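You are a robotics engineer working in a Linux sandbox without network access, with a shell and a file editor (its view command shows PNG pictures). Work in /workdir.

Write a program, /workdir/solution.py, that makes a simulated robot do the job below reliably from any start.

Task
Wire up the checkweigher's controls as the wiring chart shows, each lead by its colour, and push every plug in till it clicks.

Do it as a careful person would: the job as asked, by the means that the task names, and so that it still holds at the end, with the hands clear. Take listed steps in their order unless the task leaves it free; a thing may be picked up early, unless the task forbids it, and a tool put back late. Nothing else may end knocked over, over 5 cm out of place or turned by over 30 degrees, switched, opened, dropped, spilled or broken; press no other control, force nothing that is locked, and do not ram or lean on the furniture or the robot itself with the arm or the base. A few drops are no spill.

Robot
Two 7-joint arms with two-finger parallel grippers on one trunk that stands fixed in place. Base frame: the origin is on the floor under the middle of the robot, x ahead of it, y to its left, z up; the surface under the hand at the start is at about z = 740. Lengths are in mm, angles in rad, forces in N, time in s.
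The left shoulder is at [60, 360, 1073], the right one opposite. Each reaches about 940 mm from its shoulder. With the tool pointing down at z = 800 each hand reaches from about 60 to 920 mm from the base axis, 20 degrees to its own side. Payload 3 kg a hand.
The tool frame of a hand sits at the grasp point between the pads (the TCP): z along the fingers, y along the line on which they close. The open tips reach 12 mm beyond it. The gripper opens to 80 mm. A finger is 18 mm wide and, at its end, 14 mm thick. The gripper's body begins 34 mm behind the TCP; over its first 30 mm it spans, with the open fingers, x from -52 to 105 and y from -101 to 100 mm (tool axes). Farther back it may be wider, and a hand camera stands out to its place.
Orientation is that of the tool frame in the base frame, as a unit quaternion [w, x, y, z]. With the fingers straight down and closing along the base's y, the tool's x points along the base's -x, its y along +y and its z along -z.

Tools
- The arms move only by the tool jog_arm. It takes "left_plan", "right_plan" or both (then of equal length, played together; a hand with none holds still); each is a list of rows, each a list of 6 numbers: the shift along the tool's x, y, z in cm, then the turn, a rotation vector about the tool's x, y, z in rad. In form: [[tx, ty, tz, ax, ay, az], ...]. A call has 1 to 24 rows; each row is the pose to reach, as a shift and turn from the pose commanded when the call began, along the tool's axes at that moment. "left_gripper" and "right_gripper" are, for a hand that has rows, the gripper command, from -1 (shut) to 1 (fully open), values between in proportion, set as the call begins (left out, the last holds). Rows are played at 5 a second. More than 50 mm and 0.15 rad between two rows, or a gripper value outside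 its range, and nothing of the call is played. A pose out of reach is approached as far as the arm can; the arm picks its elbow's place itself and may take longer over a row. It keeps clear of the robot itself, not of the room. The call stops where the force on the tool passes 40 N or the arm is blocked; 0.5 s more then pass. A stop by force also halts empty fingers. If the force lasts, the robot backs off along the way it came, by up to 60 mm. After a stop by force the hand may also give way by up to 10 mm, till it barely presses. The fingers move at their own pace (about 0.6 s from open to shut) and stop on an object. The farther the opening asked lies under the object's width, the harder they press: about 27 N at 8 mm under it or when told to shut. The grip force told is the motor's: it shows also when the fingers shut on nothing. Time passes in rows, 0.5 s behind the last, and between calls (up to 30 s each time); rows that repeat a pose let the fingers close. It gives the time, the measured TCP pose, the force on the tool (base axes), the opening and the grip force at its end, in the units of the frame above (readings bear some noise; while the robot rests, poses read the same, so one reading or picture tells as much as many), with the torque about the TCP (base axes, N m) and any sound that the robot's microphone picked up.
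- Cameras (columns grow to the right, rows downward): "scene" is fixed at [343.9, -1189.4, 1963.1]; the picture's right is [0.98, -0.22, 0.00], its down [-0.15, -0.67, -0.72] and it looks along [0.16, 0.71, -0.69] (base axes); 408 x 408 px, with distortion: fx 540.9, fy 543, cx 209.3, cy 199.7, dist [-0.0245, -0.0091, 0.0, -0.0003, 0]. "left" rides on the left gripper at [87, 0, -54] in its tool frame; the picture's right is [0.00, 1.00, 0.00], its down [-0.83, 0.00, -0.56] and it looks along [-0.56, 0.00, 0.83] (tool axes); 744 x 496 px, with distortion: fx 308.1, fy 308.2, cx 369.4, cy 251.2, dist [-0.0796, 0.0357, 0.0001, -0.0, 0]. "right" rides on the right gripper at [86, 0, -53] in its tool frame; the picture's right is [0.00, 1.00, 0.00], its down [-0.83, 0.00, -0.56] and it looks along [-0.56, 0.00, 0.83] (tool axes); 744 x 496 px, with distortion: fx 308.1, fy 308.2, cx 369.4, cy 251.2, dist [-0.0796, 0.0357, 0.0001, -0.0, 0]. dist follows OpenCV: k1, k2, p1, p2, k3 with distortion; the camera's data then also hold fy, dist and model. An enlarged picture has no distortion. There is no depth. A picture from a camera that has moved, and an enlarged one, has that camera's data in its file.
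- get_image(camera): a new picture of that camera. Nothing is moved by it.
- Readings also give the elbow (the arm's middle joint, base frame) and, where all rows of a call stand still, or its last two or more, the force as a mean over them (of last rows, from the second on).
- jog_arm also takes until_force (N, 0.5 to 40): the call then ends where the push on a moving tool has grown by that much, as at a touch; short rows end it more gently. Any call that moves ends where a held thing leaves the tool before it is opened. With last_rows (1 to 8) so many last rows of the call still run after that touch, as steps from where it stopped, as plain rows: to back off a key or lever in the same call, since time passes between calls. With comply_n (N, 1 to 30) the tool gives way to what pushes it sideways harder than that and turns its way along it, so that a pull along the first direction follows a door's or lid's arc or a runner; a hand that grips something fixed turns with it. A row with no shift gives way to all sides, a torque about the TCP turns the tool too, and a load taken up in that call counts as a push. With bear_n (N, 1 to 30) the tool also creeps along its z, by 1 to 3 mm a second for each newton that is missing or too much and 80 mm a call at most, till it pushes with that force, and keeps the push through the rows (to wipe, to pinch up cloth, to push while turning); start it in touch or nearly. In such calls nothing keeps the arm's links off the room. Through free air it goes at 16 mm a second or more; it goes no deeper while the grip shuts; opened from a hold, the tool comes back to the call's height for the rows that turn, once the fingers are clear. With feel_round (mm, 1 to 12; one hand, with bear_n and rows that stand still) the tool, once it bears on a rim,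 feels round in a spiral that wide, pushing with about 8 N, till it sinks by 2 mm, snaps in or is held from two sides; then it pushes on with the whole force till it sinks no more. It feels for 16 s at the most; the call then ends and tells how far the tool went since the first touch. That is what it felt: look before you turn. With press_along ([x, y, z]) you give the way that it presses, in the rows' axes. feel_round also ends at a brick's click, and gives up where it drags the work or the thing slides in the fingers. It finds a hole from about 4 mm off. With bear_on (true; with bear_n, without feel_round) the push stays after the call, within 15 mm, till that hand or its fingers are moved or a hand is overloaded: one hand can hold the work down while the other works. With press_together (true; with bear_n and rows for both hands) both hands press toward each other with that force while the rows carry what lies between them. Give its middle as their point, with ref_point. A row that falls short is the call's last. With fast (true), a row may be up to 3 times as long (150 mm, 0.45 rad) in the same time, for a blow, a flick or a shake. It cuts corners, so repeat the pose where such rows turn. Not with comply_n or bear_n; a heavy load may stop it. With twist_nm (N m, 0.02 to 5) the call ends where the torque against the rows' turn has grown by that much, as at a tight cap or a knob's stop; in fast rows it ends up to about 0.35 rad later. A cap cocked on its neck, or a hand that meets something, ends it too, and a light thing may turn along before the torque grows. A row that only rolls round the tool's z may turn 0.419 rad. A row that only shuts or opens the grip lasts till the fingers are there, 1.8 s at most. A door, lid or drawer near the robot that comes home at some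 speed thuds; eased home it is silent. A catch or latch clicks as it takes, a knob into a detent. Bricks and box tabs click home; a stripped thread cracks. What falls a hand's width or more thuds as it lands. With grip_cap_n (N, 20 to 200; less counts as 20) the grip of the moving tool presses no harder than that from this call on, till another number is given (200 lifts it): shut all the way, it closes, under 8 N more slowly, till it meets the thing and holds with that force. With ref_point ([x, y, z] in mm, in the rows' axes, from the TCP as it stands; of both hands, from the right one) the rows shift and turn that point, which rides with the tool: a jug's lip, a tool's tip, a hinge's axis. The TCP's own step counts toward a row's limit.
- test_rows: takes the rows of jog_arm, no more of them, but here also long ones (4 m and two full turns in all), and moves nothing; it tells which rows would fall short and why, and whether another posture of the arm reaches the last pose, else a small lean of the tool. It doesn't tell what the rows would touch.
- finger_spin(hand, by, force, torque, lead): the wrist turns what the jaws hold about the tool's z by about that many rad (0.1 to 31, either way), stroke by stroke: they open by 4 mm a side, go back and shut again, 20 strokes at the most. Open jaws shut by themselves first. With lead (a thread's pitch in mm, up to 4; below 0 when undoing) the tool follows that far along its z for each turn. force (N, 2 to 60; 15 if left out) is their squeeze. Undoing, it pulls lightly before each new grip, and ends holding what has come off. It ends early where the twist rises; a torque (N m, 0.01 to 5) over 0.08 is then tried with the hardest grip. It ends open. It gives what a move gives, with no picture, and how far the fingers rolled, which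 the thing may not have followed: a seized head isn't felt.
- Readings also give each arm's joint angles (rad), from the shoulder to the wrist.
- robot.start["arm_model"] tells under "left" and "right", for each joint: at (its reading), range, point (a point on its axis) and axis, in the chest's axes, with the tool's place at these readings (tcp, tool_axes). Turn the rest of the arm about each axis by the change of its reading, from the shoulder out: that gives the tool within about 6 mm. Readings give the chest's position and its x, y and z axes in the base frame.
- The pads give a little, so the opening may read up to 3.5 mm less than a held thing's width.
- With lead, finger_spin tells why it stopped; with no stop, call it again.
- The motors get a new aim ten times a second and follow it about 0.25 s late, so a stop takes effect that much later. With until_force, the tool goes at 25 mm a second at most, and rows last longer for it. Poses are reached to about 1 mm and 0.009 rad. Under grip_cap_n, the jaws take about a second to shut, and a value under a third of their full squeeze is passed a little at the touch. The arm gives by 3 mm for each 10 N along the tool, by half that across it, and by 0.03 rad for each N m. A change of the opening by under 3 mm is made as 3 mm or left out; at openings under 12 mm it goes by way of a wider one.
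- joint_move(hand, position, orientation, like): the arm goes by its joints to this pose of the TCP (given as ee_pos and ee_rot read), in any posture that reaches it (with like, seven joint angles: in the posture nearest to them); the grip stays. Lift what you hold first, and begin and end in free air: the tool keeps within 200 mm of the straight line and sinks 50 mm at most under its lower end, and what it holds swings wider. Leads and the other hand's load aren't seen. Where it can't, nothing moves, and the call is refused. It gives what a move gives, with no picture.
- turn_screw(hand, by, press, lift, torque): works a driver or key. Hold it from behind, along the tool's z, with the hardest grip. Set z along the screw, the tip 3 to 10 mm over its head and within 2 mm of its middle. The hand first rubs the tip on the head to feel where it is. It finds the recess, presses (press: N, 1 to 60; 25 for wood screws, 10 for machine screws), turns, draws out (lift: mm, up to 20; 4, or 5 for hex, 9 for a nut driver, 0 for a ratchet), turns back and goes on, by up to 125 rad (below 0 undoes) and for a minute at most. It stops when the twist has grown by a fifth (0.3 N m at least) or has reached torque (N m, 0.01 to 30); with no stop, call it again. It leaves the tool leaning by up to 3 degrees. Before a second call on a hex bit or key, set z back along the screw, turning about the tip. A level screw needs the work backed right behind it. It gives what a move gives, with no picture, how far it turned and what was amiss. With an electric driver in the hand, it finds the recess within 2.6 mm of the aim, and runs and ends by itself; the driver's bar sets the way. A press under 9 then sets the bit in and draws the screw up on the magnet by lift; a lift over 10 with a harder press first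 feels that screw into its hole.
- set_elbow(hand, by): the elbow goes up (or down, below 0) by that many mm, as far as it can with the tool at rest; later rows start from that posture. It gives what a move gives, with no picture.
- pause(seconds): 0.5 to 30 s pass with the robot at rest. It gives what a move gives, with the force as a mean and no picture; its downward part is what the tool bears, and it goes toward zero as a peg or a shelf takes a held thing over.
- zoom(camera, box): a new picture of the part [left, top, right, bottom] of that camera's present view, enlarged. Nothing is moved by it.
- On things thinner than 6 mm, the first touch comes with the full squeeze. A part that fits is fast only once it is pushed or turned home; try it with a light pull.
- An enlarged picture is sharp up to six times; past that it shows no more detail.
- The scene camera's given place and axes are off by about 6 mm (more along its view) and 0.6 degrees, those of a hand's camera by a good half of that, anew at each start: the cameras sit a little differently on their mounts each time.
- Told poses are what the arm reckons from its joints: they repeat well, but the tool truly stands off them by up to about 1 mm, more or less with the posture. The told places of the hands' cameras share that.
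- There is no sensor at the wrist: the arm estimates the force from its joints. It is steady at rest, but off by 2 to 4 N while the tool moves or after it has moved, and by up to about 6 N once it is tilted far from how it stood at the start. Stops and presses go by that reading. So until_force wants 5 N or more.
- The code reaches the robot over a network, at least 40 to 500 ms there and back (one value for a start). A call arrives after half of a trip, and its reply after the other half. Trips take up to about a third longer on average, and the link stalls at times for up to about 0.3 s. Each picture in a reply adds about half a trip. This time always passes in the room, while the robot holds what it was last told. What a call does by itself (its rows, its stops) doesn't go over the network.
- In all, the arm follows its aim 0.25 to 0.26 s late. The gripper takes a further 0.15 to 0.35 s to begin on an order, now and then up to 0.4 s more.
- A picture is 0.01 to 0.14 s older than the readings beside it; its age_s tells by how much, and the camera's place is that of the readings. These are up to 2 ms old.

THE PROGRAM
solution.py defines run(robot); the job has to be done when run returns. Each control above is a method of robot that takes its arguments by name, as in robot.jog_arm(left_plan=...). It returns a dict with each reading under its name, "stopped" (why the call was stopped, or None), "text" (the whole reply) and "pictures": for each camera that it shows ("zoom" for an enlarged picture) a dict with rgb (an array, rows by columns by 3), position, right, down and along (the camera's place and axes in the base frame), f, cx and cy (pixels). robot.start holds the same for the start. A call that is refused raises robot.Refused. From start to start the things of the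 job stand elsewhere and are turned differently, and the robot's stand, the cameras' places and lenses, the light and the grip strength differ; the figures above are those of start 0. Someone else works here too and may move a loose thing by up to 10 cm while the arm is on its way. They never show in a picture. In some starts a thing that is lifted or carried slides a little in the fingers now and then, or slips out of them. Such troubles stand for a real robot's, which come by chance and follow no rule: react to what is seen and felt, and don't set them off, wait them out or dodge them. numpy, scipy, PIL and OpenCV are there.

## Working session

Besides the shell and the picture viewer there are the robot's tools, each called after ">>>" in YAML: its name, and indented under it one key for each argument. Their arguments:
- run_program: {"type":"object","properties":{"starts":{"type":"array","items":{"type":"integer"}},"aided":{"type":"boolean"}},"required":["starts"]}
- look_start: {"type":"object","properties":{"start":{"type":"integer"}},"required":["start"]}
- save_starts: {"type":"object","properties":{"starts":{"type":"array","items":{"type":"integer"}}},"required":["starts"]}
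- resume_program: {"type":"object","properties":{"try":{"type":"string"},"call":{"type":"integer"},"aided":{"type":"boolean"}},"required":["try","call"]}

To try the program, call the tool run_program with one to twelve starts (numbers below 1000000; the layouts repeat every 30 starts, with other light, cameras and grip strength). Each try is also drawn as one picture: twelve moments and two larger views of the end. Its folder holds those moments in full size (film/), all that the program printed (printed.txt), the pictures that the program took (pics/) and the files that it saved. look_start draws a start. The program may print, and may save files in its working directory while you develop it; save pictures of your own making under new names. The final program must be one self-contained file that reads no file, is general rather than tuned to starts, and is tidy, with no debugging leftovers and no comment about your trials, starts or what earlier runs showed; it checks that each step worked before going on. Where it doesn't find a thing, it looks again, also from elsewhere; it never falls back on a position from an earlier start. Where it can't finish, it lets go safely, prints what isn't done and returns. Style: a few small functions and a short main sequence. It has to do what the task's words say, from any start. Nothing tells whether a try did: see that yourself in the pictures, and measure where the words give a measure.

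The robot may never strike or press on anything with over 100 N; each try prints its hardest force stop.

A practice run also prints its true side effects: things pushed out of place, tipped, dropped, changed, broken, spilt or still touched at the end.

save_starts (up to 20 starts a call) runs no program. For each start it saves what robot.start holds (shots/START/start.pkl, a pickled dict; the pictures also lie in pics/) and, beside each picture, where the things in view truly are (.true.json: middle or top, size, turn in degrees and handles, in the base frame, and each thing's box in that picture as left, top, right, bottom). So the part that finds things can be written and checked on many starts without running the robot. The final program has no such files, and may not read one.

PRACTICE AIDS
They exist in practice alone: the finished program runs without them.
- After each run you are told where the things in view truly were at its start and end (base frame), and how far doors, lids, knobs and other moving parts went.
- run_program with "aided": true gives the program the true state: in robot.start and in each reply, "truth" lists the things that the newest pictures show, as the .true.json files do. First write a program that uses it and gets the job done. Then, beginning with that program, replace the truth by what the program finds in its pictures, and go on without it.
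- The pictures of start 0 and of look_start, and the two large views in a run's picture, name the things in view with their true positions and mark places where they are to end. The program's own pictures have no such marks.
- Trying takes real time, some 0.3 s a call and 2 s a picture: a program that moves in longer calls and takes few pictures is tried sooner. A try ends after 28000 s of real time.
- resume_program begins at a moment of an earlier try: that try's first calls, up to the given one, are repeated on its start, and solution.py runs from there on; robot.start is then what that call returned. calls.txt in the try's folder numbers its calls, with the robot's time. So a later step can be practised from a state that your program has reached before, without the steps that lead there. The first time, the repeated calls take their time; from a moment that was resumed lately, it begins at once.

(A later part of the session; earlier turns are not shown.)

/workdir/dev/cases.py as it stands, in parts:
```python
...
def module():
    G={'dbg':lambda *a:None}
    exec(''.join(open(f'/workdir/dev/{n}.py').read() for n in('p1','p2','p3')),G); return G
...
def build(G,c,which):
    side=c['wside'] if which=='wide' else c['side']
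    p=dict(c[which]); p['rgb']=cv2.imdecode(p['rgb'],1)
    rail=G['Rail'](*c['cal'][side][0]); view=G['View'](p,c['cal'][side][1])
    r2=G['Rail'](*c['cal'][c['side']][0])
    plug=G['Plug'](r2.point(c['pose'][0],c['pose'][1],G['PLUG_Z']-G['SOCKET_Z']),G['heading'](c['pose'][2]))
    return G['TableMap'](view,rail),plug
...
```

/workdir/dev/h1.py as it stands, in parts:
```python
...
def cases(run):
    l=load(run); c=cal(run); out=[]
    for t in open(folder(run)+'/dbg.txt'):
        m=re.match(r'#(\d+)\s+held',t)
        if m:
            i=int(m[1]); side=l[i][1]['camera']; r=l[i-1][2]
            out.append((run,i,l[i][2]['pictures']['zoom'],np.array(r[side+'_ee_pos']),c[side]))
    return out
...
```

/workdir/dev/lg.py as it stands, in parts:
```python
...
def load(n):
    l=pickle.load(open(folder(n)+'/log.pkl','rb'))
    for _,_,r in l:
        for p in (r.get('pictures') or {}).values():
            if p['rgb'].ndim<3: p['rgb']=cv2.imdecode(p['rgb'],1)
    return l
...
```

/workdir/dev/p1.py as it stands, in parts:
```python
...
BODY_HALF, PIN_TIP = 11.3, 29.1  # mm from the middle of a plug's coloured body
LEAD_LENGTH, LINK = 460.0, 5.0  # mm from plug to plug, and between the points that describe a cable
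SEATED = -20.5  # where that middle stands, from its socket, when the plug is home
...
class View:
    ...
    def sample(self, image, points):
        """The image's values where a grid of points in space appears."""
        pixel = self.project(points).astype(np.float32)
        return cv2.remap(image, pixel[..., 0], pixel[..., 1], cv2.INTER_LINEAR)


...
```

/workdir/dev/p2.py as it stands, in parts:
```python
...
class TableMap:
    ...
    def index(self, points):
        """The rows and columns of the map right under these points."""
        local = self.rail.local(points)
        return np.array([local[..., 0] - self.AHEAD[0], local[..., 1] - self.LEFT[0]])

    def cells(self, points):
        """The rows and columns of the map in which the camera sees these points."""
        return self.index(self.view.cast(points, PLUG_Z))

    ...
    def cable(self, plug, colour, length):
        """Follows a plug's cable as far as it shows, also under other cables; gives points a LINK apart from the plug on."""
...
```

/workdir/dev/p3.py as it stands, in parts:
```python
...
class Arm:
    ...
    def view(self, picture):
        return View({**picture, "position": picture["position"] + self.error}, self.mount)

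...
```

```bash
cd /workdir && cat dev/p2.py
```

```text
# ---------------------------------------------------------------- finding the plugs

class Plug:
    """The middle of a plug's coloured body, the way its pin points, and how well a picture bore that out."""

    def __init__(self, centre, direction, score=0.0):
        self.centre, self.direction, self.score = centre, direction, score
        self.yaw = np.degrees(np.arctan2(direction[1], direction[0]))
        self.pitch = np.degrees(np.arcsin(direction[2]))
        self.axes = np.array([direction, heading(self.yaw + 90), np.cross(direction, heading(self.yaw + 90))])

    def overlaps(self, others):
        return any((np.abs(other.axes[:2] @ (self.centre - other.centre)) < [35, 10]).all() for other in others)


def ramp(value, low, high):
    return np.clip((value - low) / (high - low), 0, 1)


def colour_masks(rgb, seen):
    """A soft mask for each lead colour in a picture of the grey table."""
    pale = seen & (rgb.min(2) > 0.65 * rgb.max(2))
    grey = np.median(rgb[pale], axis=0) if pale.any() else 160.0
    hue, saturation, value = cv2.split(cv2.cvtColor((rgb / grey).astype(np.float32), cv2.COLOR_RGB2HSV))
    vivid = ramp(saturation, 0.25, 0.55) * ramp(value, 0.08, 0.2)
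    masks = {colour: vivid * ramp(np.abs((hue - middle + 180) % 360 - 180), width + 6, width)
             for colour, (middle, width) in HUES.items()}
    around = cv2.morphologyEx(cv2.blur(value * seen, (5, 5)), cv2.MORPH_CLOSE, np.ones((31, 31)))
    masks["black"] = ramp(value / (around + 0.01), 0.66, 0.45) * (1 - np.clip(2 * sum(masks.values()), 0, 1))
    return {colour: (mask * seen).astype(np.float32) for colour, mask in masks.items()}


def colour_of(view, plug):
    """The colour of a plug's body."""
    spots = plane_grid(plug.centre, plug.axes[0], np.arange(-14.0, -6), plug.axes[1], np.arange(-3.0, 4))
    masks = colour_masks(view.rgb.astype(np.float32), np.ones(view.rgb.shape[:2], bool))
    shares = {colour: view.sample(masks[colour], spots).mean() for colour in HUES}
    return max(shares, key=shares.get) if max(shares.values()) > 0.5 else "black"


class TableMap:
    """The table in front of the rail as one view shows it: a 1 mm grid at the plugs' height, with a mask per colour."""
    AHEAD, LEFT = np.arange(-420.0, 0.0), np.arange(-700.0, 650.0)

    def __init__(self, view, rail):
        self.view, self.rail = view, rail
        self.grid = plane_grid(rail.point(0, 0, PLUG_Z - SOCKET_Z), rail.axes[0], self.AHEAD, rail.axes[1], self.LEFT)
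        self.seen = view.shows(self.grid, 2) & (view.project(self.grid)[..., 1] < FINGER_ROW)
        self.masks = colour_masks(view.sample(view.rgb, self.grid).astype(np.float32), self.seen)
        self.masks["black"][self.AHEAD > PLATE_EDGE - 6] = 0

    def index(self, points):
        """The rows and columns of the map right under these points."""
        local = self.rail.local(points)
        return np.array([local[..., 0] - self.AHEAD[0], local[..., 1] - self.LEFT[0]])

    def cells(self, points):
        """The rows and columns of the map in which the camera sees these points."""
        return self.index(self.view.cast(points, PLUG_Z))

    def likeness(self, colour, centres, yaw):
        """How well plugs at these centres would cover the colour's mask and leave their surroundings free of it."""
        axis, sight = heading(yaw), unit(centres.mean(0) - self.view.eye)
        across = unit(np.cross(axis, sight))
        end = BODY_HALF + 4.5 * abs(axis @ sight) / np.linalg.norm(np.cross(axis, sight))

        def cover(along, beside):
            spots = plane_grid(np.zeros(3), axis, np.array(along), across, np.array(beside)).reshape(-1, 3)
            return map_coordinates(self.masks[colour], self.cells(centres[:, None] + spots), order=1).mean(1)

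        def free(along, beside):  # one side may lie in shadow or next to a cable
            lesser, greater = np.sort([cover(along, [-beside]), cover(along, [beside])], axis=0)
            return 1 - 0.55 * lesser - 0.15 * greater

        body = cover(np.linspace(1.5 - end, end - 1.5, 7), [-4.8, -3, 3, 4.8])
        tail = cover(-end - np.array([3, 6, 9, 12, 18, 24]), [-1, 1])
        front = cover(end + np.array([3, 6, 14, 20, 26]), [-3, 0, 3])
        return (body ** 2 * (0.4 + 0.6 * tail) * (1 - 0.7 * front)
                * free(np.linspace(-9, 9, 5), 9) * free(-end - np.array([2, 4, 7, 10]), 6.5))

    def candidates(self, colour):
        """What looks like a loose plug of this colour, best first."""
        disc = (np.hypot(*np.mgrid[-5:6, -5:6]) <= 5).astype(np.float32)
        thick = cv2.GaussianBlur(cv2.filter2D(self.masks[colour], -1, disc / disc.sum()), (0, 0), 2)
        thick[self.AHEAD > PLATE_EDGE] = 0
        peaks = np.argwhere((thick > 0.55) & (thick == cv2.dilate(thick, np.ones((11, 11)))))
        steps, yaws = np.arange(-9.0, 10, 1.5), np.arange(-180, 180, 8)
        nearby = plane_grid(np.zeros(3), heading(0), steps, heading(90), steps).reshape(-1, 3)
        found, kept = [], []
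        for i, j in peaks[np.argsort(-thick[tuple(peaks.T)])][:20]:
            spots = self.rail.point(self.AHEAD[i], self.LEFT[j], PLUG_Z - SOCKET_Z) + nearby
            scores = np.array([self.likeness(colour, spots, yaw) for yaw in yaws])
            a, b = np.unravel_index(scores.argmax(), scores.shape)
            found.append(Plug(spots[b], heading(yaws[a]), scores[a, b]))
        for plug in sorted(found, key=lambda p: -p.score):
            if plug.score > 0.25 and all(np.linalg.norm(plug.centre - other.centre) > 13 for other in kept):
                kept.append(plug)
        return kept

    def cable(self, plug, colour, length):
        """Follows a plug's cable as far as it shows, also under other cables; gives points a LINK apart from the plug on."""
        own = cv2.GaussianBlur(self.masks[colour], (0, 0), 1.2)
        support = np.maximum(own, 0.45 * np.minimum(sum(self.masks.values()) - self.masks[colour], 1))
        paths = self.view.cast(plug.centre - np.arange(4)[:, None] * LINK * plug.direction, CABLE_Z)[None]
        yaws, scores, turns = np.array([plug.yaw + 180]), np.zeros(1), np.arange(-21, 22, 7)
        best = (0.0, paths[0])
        while paths.shape[1] * LINK < length:
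            yaws = (yaws[:, None] + turns).ravel()
            ends = paths[:, -1].repeat(len(turns), 0) + LINK * heading(yaws)
            scores = (scores[:, None] - turns ** 2 / 1500).ravel() + map_coordinates(support, self.cells(ends), order=1) - 0.4
            order = np.argsort(-scores)
            distinct = np.unique(np.c_[ends[order, :2] / 1.5, yaws[order]].round(), axis=0, return_index=True)[1]
            keep = order[np.sort(distinct)[:600]]
            paths, yaws, scores = np.hstack([paths[keep // len(turns)], ends[keep, None]]), yaws[keep], scores[keep]
            if scores[0] > best[0]:
                best = (scores[0], paths[0])
        return best[1]

    def room(self, cable, colour, hanging):
        """A lookup of how far points of the table lie from anything but this cable and its plug.

        hanging names the leads that are in sockets, and so rise off the table towards the rail.
        """
        own = np.zeros(self.seen.shape, np.uint8)
        for line, width in ((cable, 11), (np.array([6 * cable[0] - 5 * cable[1], cable[3]]), 22)):
            cv2.polylines(own, [self.cells(line).T[:, ::-1].round().astype(np.int32)], False, 1, width)
        raised = self.grid + 33 * ramp(self.AHEAD, -190, -60)[:, None, None] * UP
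        taken = 1.0 - self.seen
        for name, mask in self.masks.items():
            mask = mask * (1 - own) if name in (colour, "black") else mask
            taken += map_coordinates(mask, self.cells(raised), order=1) if name in hanging else mask
        distance = distance_transform_edt(~binary_opening(taken > 0.55, np.ones((2, 2))))
        return lambda points: map_coordinates(distance, self.index(points), order=1)


def plug_lines(*lines):
    """Lines on a plug's surface, each from one (station, radius, angle from the camera's side) to another."""
    station, radius, angle = np.linspace(*np.moveaxis(np.array(lines, float), 1, 0), 9, axis=1).transpose(2, 0, 1)
    half = np.stack([station, radius * np.sin(np.radians(angle)), radius * np.cos(np.radians(angle))], -1)
    return np.concatenate([half, half * [1, -1, 1]])


BODY_LINES = [[(-9.5, 6.9, 90), (11, 6.9, 90)], [(12, 7.4, 90), (19.5, 7.4, 90)], [(-13, 4.2, 90), (-21, 2.9, 90)],
              [(11.3, 6.9, 0), (11.3, 6.9, 65)], [(-11.3, 4.8, 90), (-10.3, 6.5, 90)]]
SLEEVE_LINES = [[(-11.3, 4.4, 0), (-11.3, 4.4, 80)], [(-21.2, 2.9, 0), (-21.2, 2.9, 90)]]
LOOSE_LINES = plug_lines(*BODY_LINES, [(20, 7.2, 0), (20, 7.2, 65)], [(22, 2.7, 90), (27, 2.7, 90)])
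SEATED_LINES = plug_lines(*BODY_LINES, *SLEEVE_LINES, [(-24, 2.2, 90), (-32, 2.2, 90)])
HELD_LINES = plug_lines(*SLEEVE_LINES, [(20, 7.3, 0), (20, 7.3, 45)], [(11.3, 6.9, 0), (11.3, 6.9, 50)],
                        [(-9.6, 6.9, 75), (-9.6, 6.9, 145)])


def edge_lookup(view, blur):
    """Returns a function that tells, from 0 to 1, how well curves in space follow edges in the picture."""
    gy, gx = np.gradient(cv2.GaussianBlur(np.sqrt(view.rgb.astype(np.float32)), (0, 0), blur), axis=(0, 1))
    tensor = np.dstack([(a * b).sum(2) for a, b in ((gx, gx), (gx, gy), (gy, gy))])
    floor = 4 * np.median(np.sqrt(tensor[..., 0] + tensor[..., 2])) + 0.06 / blur

    def lookup(curves):
        pixel = view.project(curves).astype(np.float32)
        tx, ty = np.moveaxis(unit(np.gradient(pixel, axis=-2)), -1, 0)
        values = cv2.remap(tensor, pixel.reshape(len(pixel), -1, 2), None, cv2.INTER_LINEAR)
        xx, xy, yy = np.moveaxis(values.reshape(*tx.shape, 3), -1, 0)
        across = np.sqrt(np.maximum(xx * ty ** 2 - 2 * xy * tx * ty + yy * tx ** 2, 0))
        along = np.sqrt(np.maximum(xx * tx ** 2 + 2 * xy * tx * ty + yy * ty ** 2, 0))
        return (np.maximum(across - along, 0) / (across + floor)).mean((1, 2))
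    return lookup


def fit_plug(view, plug, lines, blur, spans):
    """Moves a plug till its lines lie on the picture's edges, blurred by blur (mm).

    spans tells how far it may be off (mm): ahead, sideways, sideways at its nut alone, up at its rear, up at its nut.
    """
    on_edges = edge_lookup(view, blur * view.focal[0] / ((plug.centre - view.eye) @ view.axes[:, 2]))

    def placed(shares):
        ahead, left, swing, rear_up, nut_up = (shares * spans).T
        direction = unit(np.c_[np.full(len(shares), 30), swing, nut_up - rear_up] @ plug.axes)
        return plug.centre + np.c_[ahead - 10, left, rear_up] @ plug.axes + 10 * direction, direction

    def score(shares):
        centre, direction = placed(shares)
        side = unit(np.cross(view.eye - centre, direction))
        frames = np.stack([direction, side, np.cross(direction, side)], 1)
        return on_edges(centre[:, None, None] + lines @ frames[:, None]) - 0.05 * (shares ** 2).sum(1)

    random, free = np.random.default_rng(0), np.array(spans) > 0
    shares = random.uniform(-1, 1, (16000, 5)) * free
    for spread in (0.1, 0.07, 0.05, 0.03, 0.02, 0.01):
        scores = np.concatenate([score(part) for part in np.array_split(shares, 8)])
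        best = shares[np.argsort(-scores)[:40]]
        shares = np.r_[best, np.repeat(best, 40, 0) + random.normal(0, spread, (1600, 5)) * free]
    centre, direction = placed(best[:1])
    return Plug(centre[0], direction[0], scores.max())
```

```bash
cd /workdir && cat dev/p3.py
```

```text
# ---------------------------------------------------------------- the arms

class Arm:
    """One arm: the pose it was told (aim), what it last read, and its own calibration against the rail."""

    def __init__(self, robot, side):
        self.robot, self.side, self.sign = robot, side, 1 if side == "left" else -1
        self.mount, self.error, self.rail, self.heard = np.zeros(6), np.zeros(3), None, ""
        self.note(robot.start)
        self.aim, self.aim_axes = self.start, self.start_axes = self.position, self.axes

    def note(self, reply):
        w, x, y, z = reply[self.side + "_ee_rot"]
        self.position, self.axes = reply[self.side + "_ee_pos"] + self.error, Rotation.from_quat([x, y, z, w]).as_matrix()
        self.width, self.force = reply[self.side + "_width"], np.array(reply[self.side + "_wrist_force"])
        self.joints = reply[self.side + "_joint angles"]
        self.heard += " ".join(line for line in reply["text"].splitlines() if line.startswith("heard"))

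    def correct(self, by):
        """Notes that the hand truly stands this far from where it was taken to be."""
        self.error, self.position, self.aim = self.error + by, self.position + by, self.aim + by

    def move(self, *poses, opening=None, step=40.0, rest=0, **options):
        """Goes in straight lines through the poses (position, axes); tells whether it got through unstopped."""
        path, (position, axes) = [], (self.aim, self.aim_axes)
        for goal, goal_axes in poses:
            turn = Rotation.from_matrix(axes.T @ goal_axes).as_rotvec()
            count = int(np.ceil(max(np.linalg.norm(goal - position) / step, np.linalg.norm(turn) / 0.13) - 1e-3))
            path += [(position + (goal - position) * k / count, axes @ Rotation.from_rotvec(turn * k / count).as_matrix())
                     for k in range(1, count + 1)]
            position, axes = goal, goal_axes
        path += [(position, axes)] * max(rest, not path)
        if opening is not None:
            options[self.side + "_gripper"] = opening / 40 - 1
        for first in range(0, len(path), 24):
            part = path[first:first + 24]
            options[self.side + "_plan"] = [
                np.r_[(p - self.aim) @ self.aim_axes / 10, Rotation.from_matrix(self.aim_axes.T @ a).as_rotvec()].tolist()
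                for p, a in part]
            reply = self.robot.jog_arm(**options)
            self.note(reply)
            if reply["stopped"] or "out of reach" in reply["text"] or np.linalg.norm(self.position - part[-1][0]) > 15:
                self.aim, self.aim_axes = self.position, self.axes
                return False
            self.aim, self.aim_axes = part[-1]
        return True

    def shift(self, by, **options):
        return self.move((self.aim + by, self.aim_axes), **options)

    def rise_to(self, height, **options):
        return self.shift(max(height - self.aim[2], 0) * UP, **options)

    def travel(self, position, axes):
        """Brings the empty hand to rest at a pose in free air, by way of its parking place if the joints run out."""
        if not self.move((position, axes), opening=80, rest=3):
            self.park()
            self.move((position, axes), rest=3)

    def park(self):
        """Takes the hand to its own side, far enough out that the shoulder cannot flip; unwinds a wrist at its limits."""
        place = np.array([590.0, 600.0 * self.sign, TABLE_Z + 200])
        if not (self.rise_to(TABLE_Z + 150) and self.move((place, tool_axes(0, 0)))):
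            self.move((np.array([450.0, self.aim[1], TABLE_Z + 200]), tool_axes(0, LEAN)))
            with suppress(self.robot.Refused):
                self.note(self.robot.joint_move(hand=self.side, position=place.tolist(), orientation=[0, 0, 1, 0],
                                                like=list(self.robot.start[self.side + "_joint angles"])))
            self.aim, self.aim_axes = self.position, self.axes

    def grip(self, opening):
        self.move(opening=opening, rest=2)

    def holds(self):
        return 12 < self.width < 15.5

    def let_go(self, opening=25):
        """Opens the fingers and draws them out along their own length, so that they hook no cable."""
        self.grip(opening)
        self.shift(-85 * self.aim_axes[:, 2], step=20)

    def view(self, picture):
        return View({**picture, "position": picture["position"] + self.error}, self.mount)

    def look(self):
        return self.view(self.robot.get_image(camera=self.side)["pictures"][self.side])

    def zoom(self, point, radius):
        """An enlarged view of what lies within radius (mm) of a point."""
        view = View(self.robot.start["pictures"][self.side], self.mount)
        as_at_start = self.start + self.start_axes @ ((point - self.position) @ self.axes)
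        half = np.clip(radius * view.focal[0] / ((as_at_start - view.eye) @ view.axes[:, 2]), 55, 150)
        middle = np.clip(view.project(as_at_start), half, np.array(view.rgb.shape[1::-1]) - half)
        box = np.r_[middle - half, middle + half].astype(int).tolist()
        return self.view(self.robot.zoom(camera=self.side, box=box)["pictures"]["zoom"])


class Arms:
    """Both arms. One works at a time, while the other waits at its side."""

    def __init__(self, robot):
        self.left, self.right = Arm(robot, "left"), Arm(robot, "right")
        self.working = self.right

    def for_work_at(self, y):
        if y * self.working.sign < -25:
            self.working.park()
            self.working = self.left if y > 0 else self.right
        return self.working


def calibrate(arm, rail, mount):
    """Fits rail and camera to this arm's half of the rail, seen from several sides; tells whether every socket agrees."""
    inner, outer = (40, 230) if arm.side == "left" else (-60, -270)
    pictures = []
    for offset in (0, -30):
        for left, ahead, up, yaw, lean in [(inner, -70, 90, 35, 5), (inner, -90, 50, 0, LEAN),
                                           (outer, -90, 50, 0, LEAN), (outer, -70, 90, -35, 5)]:
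            arm.travel(rail.point(ahead, left + offset * arm.sign, up), tool_axes(rail.yaw + yaw * arm.sign, lean))
            pictures.append(arm.look().picture)
        arm.rail, arm.mount, matched = fit_rail(pictures, rail, mount)
        fewest = min(matched.count(name) for name, left in SOCKETS.items() if left * arm.sign >= 0)
        dbg("cal", arm.side, arm.rail.origin, arm.rail.yaw, arm.mount.round(3).tolist(), len(matched), 0.0 if fewest >= 2 else 1.0)
        if fewest >= 2 and (np.abs(arm.mount) < 5 * MOUNT_SPREAD).all():
            return True
    return False


def set_up(arms):
    """Finds the rail, from several places if need be, and calibrates both arms against it; tells whether that worked."""
    for left, height in [(60, 170), (-60, 200), (200, 200), (60, 120)]:
        arm = arms.for_work_at(100)
        arm.travel(np.array([500.0, left, TABLE_Z + height]), tool_axes(0, 18))
        found = find_rail(View(arm.look().picture))
        if found and calibrate(arm, *found) and calibrate(arms.for_work_at(-100), arm.rail, np.zeros(6)):
            return True
    return False


# ---------------------------------------------------------------- picking a plug up

def closer_look(arm, *guesses):
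    """Fits a plug's outline to an enlarged picture, from each guess and either way round; in doubt it faces the rail."""
    view = arm.zoom(guesses[0].centre, 42)
    fits = [fit_plug(view, Plug(guess.centre, way * guess.direction), LOOSE_LINES, 0.4, [8, 8, 9, 0, 0])
            for guess in guesses for way in (1, -1)]
    return max(fits, key=lambda fit: fit.score + 0.03 * fit.direction @ arm.rail.axes[0])


def find_loose(arms, colour, sockets, failures):
    """Looks, from several places if need be, for a loose plug for each socket; failures make it more choosy."""
    rail, found = arms.left.rail, []
    middle = np.mean([SOCKETS[name] for name in CHART[colour]])
    for ahead, left in [(-190, 0), (-130, 70), (-130, -70), (-260, 130), (-260, -130)]:
        arm = arms.for_work_at(rail.point(0, middle + left)[1])
        spot = arm.rail.point(ahead, middle + left, 150)
        arm.travel(np.array([max(spot[0], 440), *spot[1:]]), tool_axes(rail.yaw, 0))
        for guess in TableMap(arm.look(), arm.rail).candidates(colour)[:len(sockets) + 2]:
            if not guess.overlaps(found):
                plug = closer_look(arm, guess)
                dbg(" seen", colour, rail.local(plug.centre)[:2], plug.yaw, guess.score, plug.score)
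                if not plug.overlaps(found) and plug.score + 0.2 * guess.score > 0.43 + 0.01 * failures:
                    found.append(plug)
                if len(found) == len(sockets):
                    return found
    return found


def next_move(rail, plugs, sockets):
    """Pairs plugs and sockets so that the lead stays untwisted, and picks the pair to do first."""
    lefts = [rail.local(plug.centre)[1] for plug in plugs]
    if len(plugs) == 1:
        return plugs[0], min(sockets, key=lambda name: abs(SOCKETS[name] - lefts[0]))

    def trouble(pair):
        own, other, socket = lefts[pair[0]], lefts[1 - pair[0]], SOCKETS[pair[1]]
        return abs(socket - own) + 1000 * ((socket - other) * np.sign(own - other) < 45)

    index, name = min(zip(np.argsort(lefts), sorted(sockets, key=SOCKETS.get)), key=trouble)
    return plugs[index], name


def hand_clear(rail, positions, axes):
    """Whether the hand's body, with its TCP at these positions, stays off the devices and the plugs in them."""
    corners = np.array([(x, y, -37) for x in (-23, 23) for y in (-102, -50, 0, 50, 102)] + [(-52, -18, -48), (-52, 18, -48)])
    ahead, _, up = np.moveaxis(rail.local(positions[..., None, :] + corners @ axes.T), -1, 0)
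    return ((ahead < -44) | ((ahead < -2) & (up > 10))).all(-1)


def way_in(table, plug, colour, hanging, yaw, opening, tried):
    """The fingers' way to the plug: down at a spot free of cables, sideways into line with it, then along it.

    Cables that lie over or beside the plug are so pushed aside, not caught between the fingers.
    """
    along, across, reach = heading(yaw), heading(yaw + 90), int(opening / 2 + 15)
    grip = np.array([*(plug.centre - 2 * along)[:2], GRIP_Z])
    clutter = table.clutter(plug, colour, hanging,
                            plane_grid(plug.centre, along, np.arange(-70.0, 106), across, np.arange(-125.0, 126)))
    covered = cv2.matchTemplate(clutter.astype(np.float32), np.ones((36, 2 * reach + 1), np.float32), cv2.TM_CCORR)
    ahead, left = np.mgrid[-50:91, reach - 125:126 - reach]
    in_line = grip + ahead[..., None] * along
    spots = in_line + left[..., None] * across
    # A cable pushed away from the rail soon comes taut, so spots ahead of the plug cost more than those behind it.
    cost = 2 * np.maximum(covered - 25, 0) + np.abs(left) + np.maximum(1.1 * ahead, -0.7 * ahead)
    # Stepping over the plug or its own cable sweeps only what hangs high, as cables do close to the rail.
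    steps_over = (np.abs(left) > np.where(ahead < -25, 8, 3)) & (ahead < 40)
    cost += steps_over * (30 + 1.5 * np.maximum(-105 - table.rail.local(spots)[..., 0], 0) + np.maximum(-ahead, 0))
    cost += sum(70 * (np.linalg.norm((spots - spot)[..., :2], axis=-1) < 15) for spot in tried)
    for points in (spots, in_line):
        cost[table.rail.local(points)[..., 0] > max(-60, table.rail.local(grip)[0] + 3)] = np.inf
        cost[~hand_clear(table.rail, points, tool_axes(yaw, LEAN))] = np.inf
    best = np.unravel_index(cost.argmin(), cost.shape)
    dbg("  entry", ahead[best], left[best], "covered", covered[50, 125 - reach], "->", covered[best])
    low = (2 if ahead[best] > 0 else 5) * UP
    level = 17 * UP if steps_over[best] else low
    return [spots[best] + level, in_line[best] + level, in_line[best] + low, grip + low, grip]


def pick(arm, plug, colour, hanging, tried):
    """Takes the plug by its body and lifts it; tells whether it is in the fingers. Notes failed ways in tried."""
    yaw, aside = np.clip(plug.yaw, -60, 60), (0, 25, -25)[len(tried) % 3]
    arm.travel(plug.centre + 15 * heading(yaw) + aside * heading(yaw + 90) + 130 * UP, tool_axes(yaw, 0))
    table = TableMap(arm.look(), arm.rail)
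    plug = closer_look(arm, plug, *[p for p in table.candidates(colour) if np.linalg.norm(p.centre - plug.centre) < 14])
    dbg("  close", arm.rail.local(plug.centre)[:2], plug.yaw, plug.score)
    yaws = [plug.yaw - np.sign(plug.yaw) * less for less in (0, 10, 20, 30, 40)]
    yaws = [y for y in yaws if abs(y) < 80 and hand_clear(arm.rail, plug.centre + (GRIP_Z - PLUG_Z) * UP, tool_axes(y, LEAN))]
    if plug.score < 0.28 or not yaws:
        tried.append(plug.centre)
        return False
    axes, opening = tool_axes(yaws[0], LEAN), 23 + 0.55 * abs(yaws[0] - plug.yaw)
    way = way_in(table, plug, colour, hanging, yaws[0], opening, tried)
    arm.move(*[(np.array([*way[0][:2], z]), axes) for z in (TABLE_Z + 100, TABLE_Z + 45)], opening=opening, step=25)
    if arm.move(*[(point, axes) for point in way[:-1]], step=4, until_force=7):
        arm.move((way[-1], axes), step=2, until_force=7)
    if np.linalg.norm((arm.position - way[-1])[:2]) < 5 and arm.position[2] < GRIP_Z + 11:
        arm.grip(0)
    dbg("  grasp", arm.position - way[-1], arm.width, arm.force)
    if not arm.holds():
        tried.append(way[0])
        arm.let_go(opening)
        return False
    # Out the same way but further back, which draws the plug's nose from under any cable before it is lifted.
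    low, back = arm.aim[2] + 4, -22 * heading(yaws[0])
    arm.move(*[(np.array([*point[:2], z]), axes) for point, z in
               [(way[-1], low), (way[1] + back, low), (way[0] + back, low), (way[0] + back, low + 16)]], step=8)
    arm.rise_to(CARRY_Z, step=15)
    return True


def put_down(arm, spot, socket):
    """Lays a held plug on the table near spot, a little towards its socket, and lets go."""
    if arm.width > 3:
        ahead, left, _ = arm.rail.local(spot)
        place = arm.rail.point(np.clip(ahead, -170, -95), left + np.clip(SOCKETS[socket] - left, -15, 15), -SOCKET_Z)
        axes = tool_axes(arm.rail.yaw, LEAN)
        arm.rise_to(CARRY_Z, step=15)
        arm.move((place + CARRY_Z * UP, axes), (place + (GRIP_Z + 22) * UP, axes), step=15)
        arm.move((place + (GRIP_Z + 1) * UP, axes), step=3, until_force=7)
    arm.let_go()


# ---------------------------------------------------------------- plugging in

def held_plug(arm, colour):
    """The plug in the fingers as the hand's camera sees it, or None if it is the wrong one or sits too badly."""
    expected = Plug(arm.position + 2 * arm.rail.axes[0] - (GRIP_Z - PLUG_Z) * UP, arm.rail.axes[0])
    view = arm.zoom(expected.centre, 22)
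    plug = fit_plug(view, expected, HELD_LINES, 0.16, [7, 3, 0, 8, 8])
    ahead, _, up = expected.axes @ (plug.centre - expected.centre)
    dbg("  held", expected.axes @ (plug.centre - expected.centre), plug.pitch, plug.score, arm.width, colour_of(view, plug))
    sits_well = plug.score > 0.3 and abs(ahead) < 6.5 and -3 < up < 6 and abs(plug.pitch) < 8
    return plug if sits_well and colour_of(view, plug) == colour else None


def leave_seated(arm):
    """Takes the push off a seated plug and lets go of it."""
    into = arm.rail.axes[0]
    arm.shift(((arm.position - arm.aim) @ into + 1) * into, step=5)
    arm.let_go()


def carry(arm, goal):
    """Brings the held plug to goal, facing the rail; a wrist that could flip over on the way goes with a steeper hand."""
    way = []
    if arm.joints[4] > 1.5 and 0 < arm.joints[5] < 0.3:
        yaw = np.degrees(np.arctan2(arm.aim_axes[1, 2], arm.aim_axes[0, 2]))
        way = [(arm.aim + share * (goal - arm.aim), tool_axes(yaw + share * (arm.rail.yaw - yaw), 5)) for share in (1 / 3, 2 / 3)]
        dbg("   ! steep route", arm.joints)
    return arm.move(*way, (goal, tool_axes(arm.rail.yaw, LEAN)), step=20, rest=3)


def bring_to(arm, name):
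    """Carries the held plug before a socket, to one side so that the socket shows, and corrects the arm by that sight."""
    inward = np.sign(sum(SOCKETS[other] - SOCKETS[name] for other in CHART[COLOURS[name]]))
    for aside in (24 * inward, -24 * inward):
        if not carry(arm, arm.rail.point(-56, SOCKETS[name] + aside, 46)):
            return False
        centre = socket_centre(arm.look(), arm.rail, name, 9)
        dbg("  sight", aside, None if centre is None else arm.rail.socket(name) - centre, arm.error, arm.joints)
        if centre is not None:
            arm.correct(arm.rail.socket(name) - centre)
            break
    return True


def plug_in(arm, colour, name):
    """Carries the held plug to the socket and pushes it in; tells whether it clicked."""
    rail, into = arm.rail, arm.rail.axes[0]
    for up in (0, 0, 1.5, -1.5):
        plug = bring_to(arm, name) and arm.holds() and held_plug(arm, colour)
        if not plug:
            return False
        tip = (plug.centre + PIN_TIP * plug.direction - arm.position) @ arm.axes
        axes, mouth = tool_axes(rail.yaw, LEAN - plug.pitch), rail.point(0, SOCKETS[name], up)
        above, clear, close = [(mouth - back - axes @ tip, axes) for back in (22 * into - 25 * UP, 16 * into, 5 * into)]
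        if not arm.move(above, clear, close, step=12, rest=2) or arm.force @ into < -9:  # the pin met something too soon
            dbg("   ! early touch", arm.force)
            arm.shift(-20 * into, step=6)
            return False
        arm.shift(mouth - 3.5 * into - (arm.position + arm.axes @ tip), step=3)
        arm.heard = ""
        dbg("  before", rail.local(arm.position + arm.axes @ tip) - [0, SOCKETS[name], 0], arm.force)
        for depth in (20, 4):
            unstopped = arm.shift(depth * into, step=3, rest=1)
            dbg("  push", rail.local(arm.position + arm.axes @ tip) - [0, SOCKETS[name], 0], arm.force, arm.width, arm.heard)
            if "snap" in arm.heard:
                leave_seated(arm)
                return True
            if not unstopped or arm.force @ into < -26:
                break
        arm.move(clear, step=6)
    return False


def wire_lead(arms, colour, wired):
    """Plugs in whichever ends of this lead are still loose, and adds their sockets to wired."""
    tried = []
    for _ in range(8):
        sockets = [name for name in CHART[colour] if name not in wired]
        plugs = sockets and find_loose(arms, colour, sockets, len(tried))
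        if not plugs:
            return
        plug, socket = next_move(arms.left.rail, plugs, sockets)
        arm = arms.for_work_at((plug.centre[1] + arms.left.rail.socket(socket)[1]) / 2)
        dbg(colour, socket, arm.side)
        if pick(arm, plug, colour, {COLOURS[name] for name in wired}, tried):
            spot = arm.aim
            if plug_in(arm, colour, socket):
                wired.add(socket)
                tried.clear()
            else:
                put_down(arm, spot, socket)


# ---------------------------------------------------------------- checking

def seated_plug(arm, name):
    """The plug in this socket as seen from above, or None if there is none of the right colour."""
    rail = arm.rail
    expected = Plug(rail.point(SEATED - 1, SOCKETS[name]), rail.axes[0])
    for ahead, left, up in [(-30, 0, 105), (-50, 25 * arm.sign, 90)]:
        arm.travel(rail.point(ahead, SOCKETS[name] + left, up), tool_axes(rail.yaw, 0))
        view = arm.zoom(expected.centre, 36)
        plug = fit_plug(view, expected, SEATED_LINES, 0.3, [8, 4, 5, 0, 0])
        dbg(" check", name, rail.local(plug.centre) - [SEATED, SOCKETS[name], 0], plug.yaw, plug.score, colour_of(view, plug))
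        if plug.score > 0.285 and colour_of(view, plug) == COLOURS[name]:
            return plug
    return None


def push_home(arm, name, gap):
    """Takes the plug that stands gap (mm) out of a socket and pushes it in; tells whether it was felt at its stop."""
    into, axes = arm.rail.axes[0], tool_axes(arm.rail.yaw, LEAN)
    grip = arm.rail.point(SEATED - gap - 3, SOCKETS[name], GRIP_Z - PLUG_Z)
    arm.move((grip + 55 * UP - 8 * into, axes), (grip + 22 * UP, axes), opening=25, step=20)
    if arm.move((grip, axes), step=4, until_force=8):
        arm.grip(0)
    if arm.holds():
        arm.shift((gap + 7) * into, step=3, rest=1)
    home = arm.holds() and arm.force @ into < -12 and (arm.position - grip) @ into > gap - 3
    dbg("   ! pushed again", name, gap, home, (arm.position - grip) @ into, arm.force, arm.width)
    leave_seated(arm)
    return home


def is_home(arms, name, clicked):
    """Looks whether the socket's plug is straight and fully in; where that is in doubt, it is pushed once more."""
    arm = arms.for_work_at(arms.left.rail.socket(name)[1])
    plug = seated_plug(arm, name)
    if not plug:
        return clicked and push_home(arm, name, 0)
    gap = SEATED - arm.rail.local(plug.centre)[0]
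    return (clicked and gap < 1.1 and abs(plug.yaw - arm.rail.yaw) < 1.8) or push_home(arm, name, gap)


def wire_all(arms, wired):
    """Wires every lead, then checks every socket, and goes over it again while one is amiss."""
    for _ in range(3):
        for colour in CHART:
            wire_lead(arms, colour, wired)
        for name in sorted(SOCKETS, key=SOCKETS.get):
            if is_home(arms, name, name in wired):
                wired.add(name)
            else:
                wired.discard(name)
        if len(wired) == len(SOCKETS):
            return


def run(robot):
    arms, wired = Arms(robot), set()
    try:
        if set_up(arms):
            wire_all(arms, wired)
        else:
            print("The rail's sockets could not be located.")
        arms.working.park()
    except robot.Refused as refusal:
        print("The robot refused a move:", refusal)
        arms.working.let_go()
    for name, colour in COLOURS.items():
        if name not in wired:
            print(f"Not done: the {colour} lead is not plugged into {name}.")
```

```bash
cd /workdir && cp dev/final_v1.py solution.py && cat dev/mk.sh dev/final.sh dev/rec.py dev/cases.py && ls && ls dev && nproc
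```

```text
cd /workdir && cat dev/p1.py dev/p2.py dev/p3.py dev/rec.py > solution.py && python3 -c "import ast;ast.parse(open('solution.py').read())"
cd /workdir && cat dev/p1.py dev/p2.py dev/p3.py | grep -v '^\s*dbg(' > solution.py && python3 -c "import ast;ast.parse(open('solution.py').read())"


_run = run
LOG, OUT = [], []


def dbg(*items):
    def text(x):
        if isinstance(x, np.ndarray): return "[" + " ".join(f"{v:.1f}" for v in x) + "]"
        if isinstance(x, (float, np.floating)): return f"{x:.2f}"
        return str(x)
    OUT.append(" ".join([f"#{len(LOG) - 1}", *map(text, items)]))


def run(robot):
    import pickle
    LOG.append(("start", {}, robot.start))

    class Rec:
        start, Refused = robot.start, robot.Refused

        def __getattr__(self, name):
            def call(**kw):
                r = getattr(robot, name)(**kw)
                keep = dict(r)
                if r.get("pictures"):
                    keep["pictures"] = {k: dict(p, rgb=cv2.imencode(".jpg", p["rgb"], [1, 97])[1]) for k, p in r["pictures"].items()}
                LOG.append((name, dict(kw), keep))
                heard = [l for l in r["text"].splitlines() if l.startswith("heard")]
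                if (heard and heard != ["heard: snap"]) or r.get("stopped") or "out of reach" in r["text"]:
                    dbg("   !", heard, (r.get("stopped") or "")[:170], "OUT OF REACH" * ("out of reach" in r["text"]))
                return r
            return call
    try:
        _run(Rec())
    finally:
        open("dbg.txt", "w").write("\n".join(OUT) + "\n")
        pickle.dump(LOG, open("log.pkl", "wb"))
# logged picks: wide view, close view, plug, colour, wired
import sys,glob,re,pickle,numpy as np,cv2
sys.path.insert(0,'/workdir/dev')
import lg
def module():
    G={'dbg':lambda *a:None}
    exec(''.join(open(f'/workdir/dev/{n}.py').read() for n in('p1','p2','p3')),G); return G
def collect(runs):
    out=[]
    for R in runs:
      for d in sorted(glob.glob(f'/workdir/runs/{R:03d}_*')):
        key=f"{R}:{d.split('start')[-1]}"
        L=pickle.load(open(d+'/log.pkl','rb')); cal=lg.cal(key); wired=set(); cur=None; cnt={}
        for t in open(d+'/dbg.txt').read().splitlines():
            w=t.split(); k=w[1]; n=int(w[0][1:]); v=[float(x) for x in re.findall(r'-?\d+\.?\d*',t.split(' ',1)[1])]
            if k in('red','blue','green','yellow','black'):
                s=' '.join(w[2:-1]); cnt[s]=cnt.get(s,0)+1
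                m=max(i for i in range(n+1) if L[i][0]=='get_image'); side=L[m][1]['camera']
                cur=dict(key=key,n=n,colour=k,socket=s,side=w[-1],wired=set(wired),wide=L[m][2]['pictures'][side],wside=side,cal=cal,nth=cnt[s])
            elif k=='close' and cur:
                m=max(i for i in range(n+1) if L[i][0]=='get_image')
                cur.update(near=L[m][2]['pictures'][cur['side']],pose=v[:3],c0=None)
                if cur['nth']<=4: out.append(cur)
            elif k=='entry': cur['c0']=v[2]
            elif k=='push' and 'snap' in t: wired.add(cur['socket'])
    return out
def build(G,c,which):
    side=c['wside'] if which=='wide' else c['side']
    p=dict(c[which]); p['rgb']=cv2.imdecode(p['rgb'],1)
    rail=G['Rail'](*c['cal'][side][0]); view=G['View'](p,c['cal'][side][1])
    r2=G['Rail'](*c['cal'][c['side']][0])
    plug=G['Plug'](r2.point(c['pose'][0],c['pose'][1],G['PLUG_Z']-G['SOCKET_Z']),G['heading'](c['pose'][2]))
    return G['TableMap'](view,rail),plug
if __name__=='__main__':
    C=collect([23,24,25,27]); pickle.dump(C,open('/workdir/dev/cases.pkl','wb')); print(len(C))
dev
pics
runs
shots
solution.py
start0
v
base.py
c1.py
c2.py
c3.py
cam.py
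cases.pkl
cases.py
cj.py
dist.py
ent.py
exp_reach.py
final.sh
final_v1.py
fitrail.py
fl.py
fl2.py
fl3.py
h1.py
h2.py
jt.py
lg.py
m20.py
maps.py
mk.sh
p1.py
p1_v3.py
p1_v7.py
p2.py
p2_v1.py
p2_v2.py
p2_v7.py
p2b.py
p3.py
p3_v1.py
p3_v2.py
p3_v3.py
p3_v4.py
p3_v5.py
p3_v6.py
p3_v7.py
pics.py
pp.py
probe.py
prof.py
rec.py
seat.py
show.py
sm.py
st.py
st2.py
t1.py
t10.py
t11.py
t12.py
t2.py
t3.py
t4.py
t5.py
t6.py
t7.py
t8.py
t9.py
tri.py
v1.py
zs.py
2
```

```bash
cd /workdir && cat dev/lg.py dev/pics.py dev/sm.py dev/st.py; ls tries 2>/dev/null | head; ls runs 2>/dev/null | tail -5
```

```text
import pickle,sys,glob,re,numpy as np,cv2
def folder(n):
    a,_,b=str(n).partition(':')
    return glob.glob(f'/workdir/runs/{int(a):03d}_start{b or "*"}')[0]
def load(n):
    l=pickle.load(open(folder(n)+'/log.pkl','rb'))
    for _,_,r in l:
        for p in (r.get('pictures') or {}).values():
            if p['rgb'].ndim<3: p['rgb']=cv2.imdecode(p['rgb'],1)
    return l
def cal(n):
    out={}
    for t in open(folder(n)+'/dbg.txt'):
        m=re.match(r'#\d+ cal (\w+) \[(\S+) (\S+) \S+\] (\S+) (\[.*\])',t)
        if m: out[m[1]]=((float(m[2]),float(m[3]),float(m[4])),np.array(eval(m[5])))
    return out
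if __name__=='__main__':
    l=load(sys.argv[1])
    for i in range(int(sys.argv[2]),int(sys.argv[3])+1):
        n,kw,r=l[i]
        s='left' if 'left_plan' in kw else 'right'
        if n=='jog_arm':
            print(i,r['time'],len(kw[s+'_plan']),{k:v for k,v in kw.items() if 'plan' not in k},r[s+'_ee_pos'],r[s+'_wrist_force'],r[s+'_width'],(r['stopped'] or '')[:90],[t for t in r['text'].splitlines() if t.startswith('heard')],
              [(t['centre'],t['yaw'],t['tilt']) for t in r.get('truth',[]) if len(sys.argv)>4 and t['name']==sys.argv[4]+' plug'])
        else: print(i,n,kw)
# python3 dev/pics.py RUN:START i j k ... : pictures of these calls, upright
import sys; sys.path.insert(0,'dev')
from lg import *
l=load(sys.argv[1]); ims=[]
for i in map(int,sys.argv[2:]):
    im=list(l[i][2]['pictures'].values())[0]['rgb'][::-1,::-1]
    im=cv2.resize(im,None,fx=440/im.shape[0],fy=440/im.shape[0],interpolation=cv2.INTER_AREA); cv2.putText(im,str(i),(5,20),0,.7,(255,0,255),2); ims.append(im)
rows=[[]]
for im in ims:
    if sum(x.shape[1] for x in rows[-1])+im.shape[1]>1800: rows.append([])
    rows[-1].append(im)
rows=[np.hstack(r) for r in rows]; W=max(r.shape[1] for r in rows)
cv2.imwrite('v/a.png',np.vstack([np.pad(r,((0,0),(0,W-r.shape[1]),(0,0))) for r in rows])[...,::-1])
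# summary of runs: python3 dev/sm.py RUN
import sys,glob,re,numpy as np
for d in sorted(glob.glob(f'/workdir/runs/{int(sys.argv[1]):03d}_*'),key=lambda d:int(d.split('start')[-1])):
    T=open(d+'/dbg.txt').read().splitlines(); print('=====',d.split('/')[-1],T[-1].split()[0],open(d+'/printed.txt').read()[-600:])
    num=lambda t:[float(x) for x in re.findall(r'-?\d+\.?\d*',t.split(' ',1)[1].replace('port ','port_').replace('port_1','').replace('port_2','').replace('port_3','').replace('port_4','').replace('port_5',''))]
    cur=''
    for t in T:
        w=t.split(); k=w[1]; v=num(t); odd=False
        if k=='cal': odd=v[-1]>0.15
        elif k=='seen': odd=v[-1]<0.38
        elif k=='close': odd=v[-1]<0.38 or abs(v[2])>55
        elif k=='entry': odd=v[-1]>40
        elif k=='grasp': odd=max(map(abs,v[:3]))>1.8 or not 12.5<v[3]<14.5 or max(map(abs,v[4:]))>6
        elif k=='held': odd=abs(v[0])>2.5 or abs(v[1])>2.2 or abs(v[2])>1.8 or abs(v[3])>2.5 or v[4]<0.42
        elif k=='before': odd=max(abs(v[1]),abs(v[2]))>1.2
        elif k=='push': odd='snap' not in t or v[3]<-30
        elif k=='check': odd=v[0]<-0.7 or v[0]>0.9 or v[-1]<0.33
        elif k=='sight': odd='None' in t or max(map(abs,v[1:4]))>1.8
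        elif k=='!': odd=True
        else: cur=' '.join(w[1:]); continue
        if odd: print(t[:150],' <',cur if k not in('seen','check','cal') else '','>')
# statistics of picks: python3 dev/st.py RUN...
import sys,glob,re,numpy as np
P=[]
for R in sys.argv[1:]:
  for d in sorted(glob.glob(f'/workdir/runs/{int(R):03d}_*')):
    try: T=open(d+'/dbg.txt').read().splitlines()
    except FileNotFoundError: continue
    cur=None; count={}
    for t in T:
        w=t.split(); k=w[1]
        v=[float(x) for x in re.findall(r'-?\d+\.?\d*',t.split(' ',1)[1])]
        if k in('red','blue','green','yellow','black'):
            s=' '.join(w[2:-1]); count[s]=count.get(s,0)+1
            cur=dict(run=d.split('/')[-1],n=w[0],colour=k,socket=s,nth=count[s],snap=False,pop=False); P.append(cur)
        elif cur is None: continue
        elif k=='close': cur.update(ahead=v[0],left=v[1],yaw=v[2])
        elif k=='entry': cur.update(ea=v[0],el=v[1],c0=v[2],c1=v[3])
        elif k=='grasp': cur.update(width=v[3],dz=v[2])
        elif k=='held': cur.setdefault('held',v)
        elif k=='push' and 'snap' in t: cur['snap']=True
        elif 'pop' in t: cur['pop']=True
        elif k=='check': cur=None
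P=[p for p in P if 'ea' in p]
F=[p for p in P if p['nth']==1]
def show(name,L): print(f"{name:34s} n={len(L):4d} ok={np.mean([p['snap'] for p in L]) if L else 0:.3f} fails={sum(not p['snap'] for p in L)} pops={sum(p['pop'] for p in L)}")
show('all first tries',F)
show('clear (c0<25)',[p for p in F if p['c0']<25])
show('direct, covered',[p for p in F if p['c0']>=25 and abs(p['ea'])<=12 and abs(p['el'])<=3])
show('from ahead, in line',[p for p in F if p['c0']>=25 and p['ea']>12 and abs(p['el'])<=8])
show('from ahead, side<=30',[p for p in F if p['c0']>=25 and p['ea']>=40 and 8<abs(p['el'])<=30])
show('from ahead, side>30',[p for p in F if p['c0']>=25 and p['ea']>=40 and abs(p['el'])>30])
show('from behind in line',[p for p in F if p['c0']>=25 and p['ea']<-12 and abs(p['el'])<=8])
show('step over',[p for p in F if p['c0']>=25 and p['ea']<40 and abs(p['el'])>8])
show('later tries',[p for p in P if p['nth']>1])
for c in 'blue green yellow red black'.split():
    L=[p for p in F if p['colour']==c]; show(c,L); show('   cluttered',[p for p in L if p['c0']>=25])
for p in F:
    if not p['snap']: print({k:v for k,v in p.items() if k not in('nth','snap','socket')})
027_start58
027_start59
027_start86
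027_start89
029_start21
```

```bash
cd /workdir && sed -i 's/LEAD_LENGTH, LINK = 460.0, 5.0/LEAD_LENGTH, LINK = 450.0, 5.0/' dev/p1.py && cat > dev/t13.py <<'E'
import sys,pickle,numpy as np,cv2
sys.path.insert(0,'/workdir/dev')
import cases
G=cases.module()
C=pickle.load(open('/workdir/dev/cases.pkl','rb'))
sel=[i for i,c in enumerate(C) if c['c0'] is not None and c['c0']>=25 and c['nth']==1]
print(len(sel), sum(c['nth']==1 for c in C))
ids=[int(a) for a in sys.argv[1:]] or sel[::len(sel)//8][:8]
ims=[]
for i in ids:
    c=C[i]; T,plug=cases.build(G,c,'wide')
    hanging={G['COLOURS'][n] for n in c['wired']}
    cab=T.cable(plug,c['colour'],260)
    room=T.room(cab,c['colour'],hanging)
    rgb=T.view.sample(T.view.rgb,T.grid).copy()
    R=room(T.grid)
    rgb[(R>10.5)&(R<11.6)]=(0,255,255)
    rgb[R<0.5]=rgb[R<0.5]//2+np.array([127,0,127],np.uint8)
    cv2.polylines(rgb,[T.cells(cab).T[:,::-1].round().astype(np.int32)],False,(255,255,255),1)
    a,b=T.index(plug.centre).round().astype(int)
    b=int(np.clip(b,220,1100))
    im=rgb[100:,b-220:b+220][::-1,::-1].copy()
    cv2.putText(im,f"{i} {c['key']} {c['colour']} {c['socket']} c0={c['c0']:.0f}",(5,310),0,.45,(0,0,0),1)
    ims.append(im)
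while len(ims)%4: ims.append(ims[0]*0)
cv2.imwrite('v/a.png',np.vstack([np.hstack(ims[k:k+4]) for k in range(0,len(ims),4)])[...,::-1])
E
python3 dev/t13.py
```

```text
152 476
```

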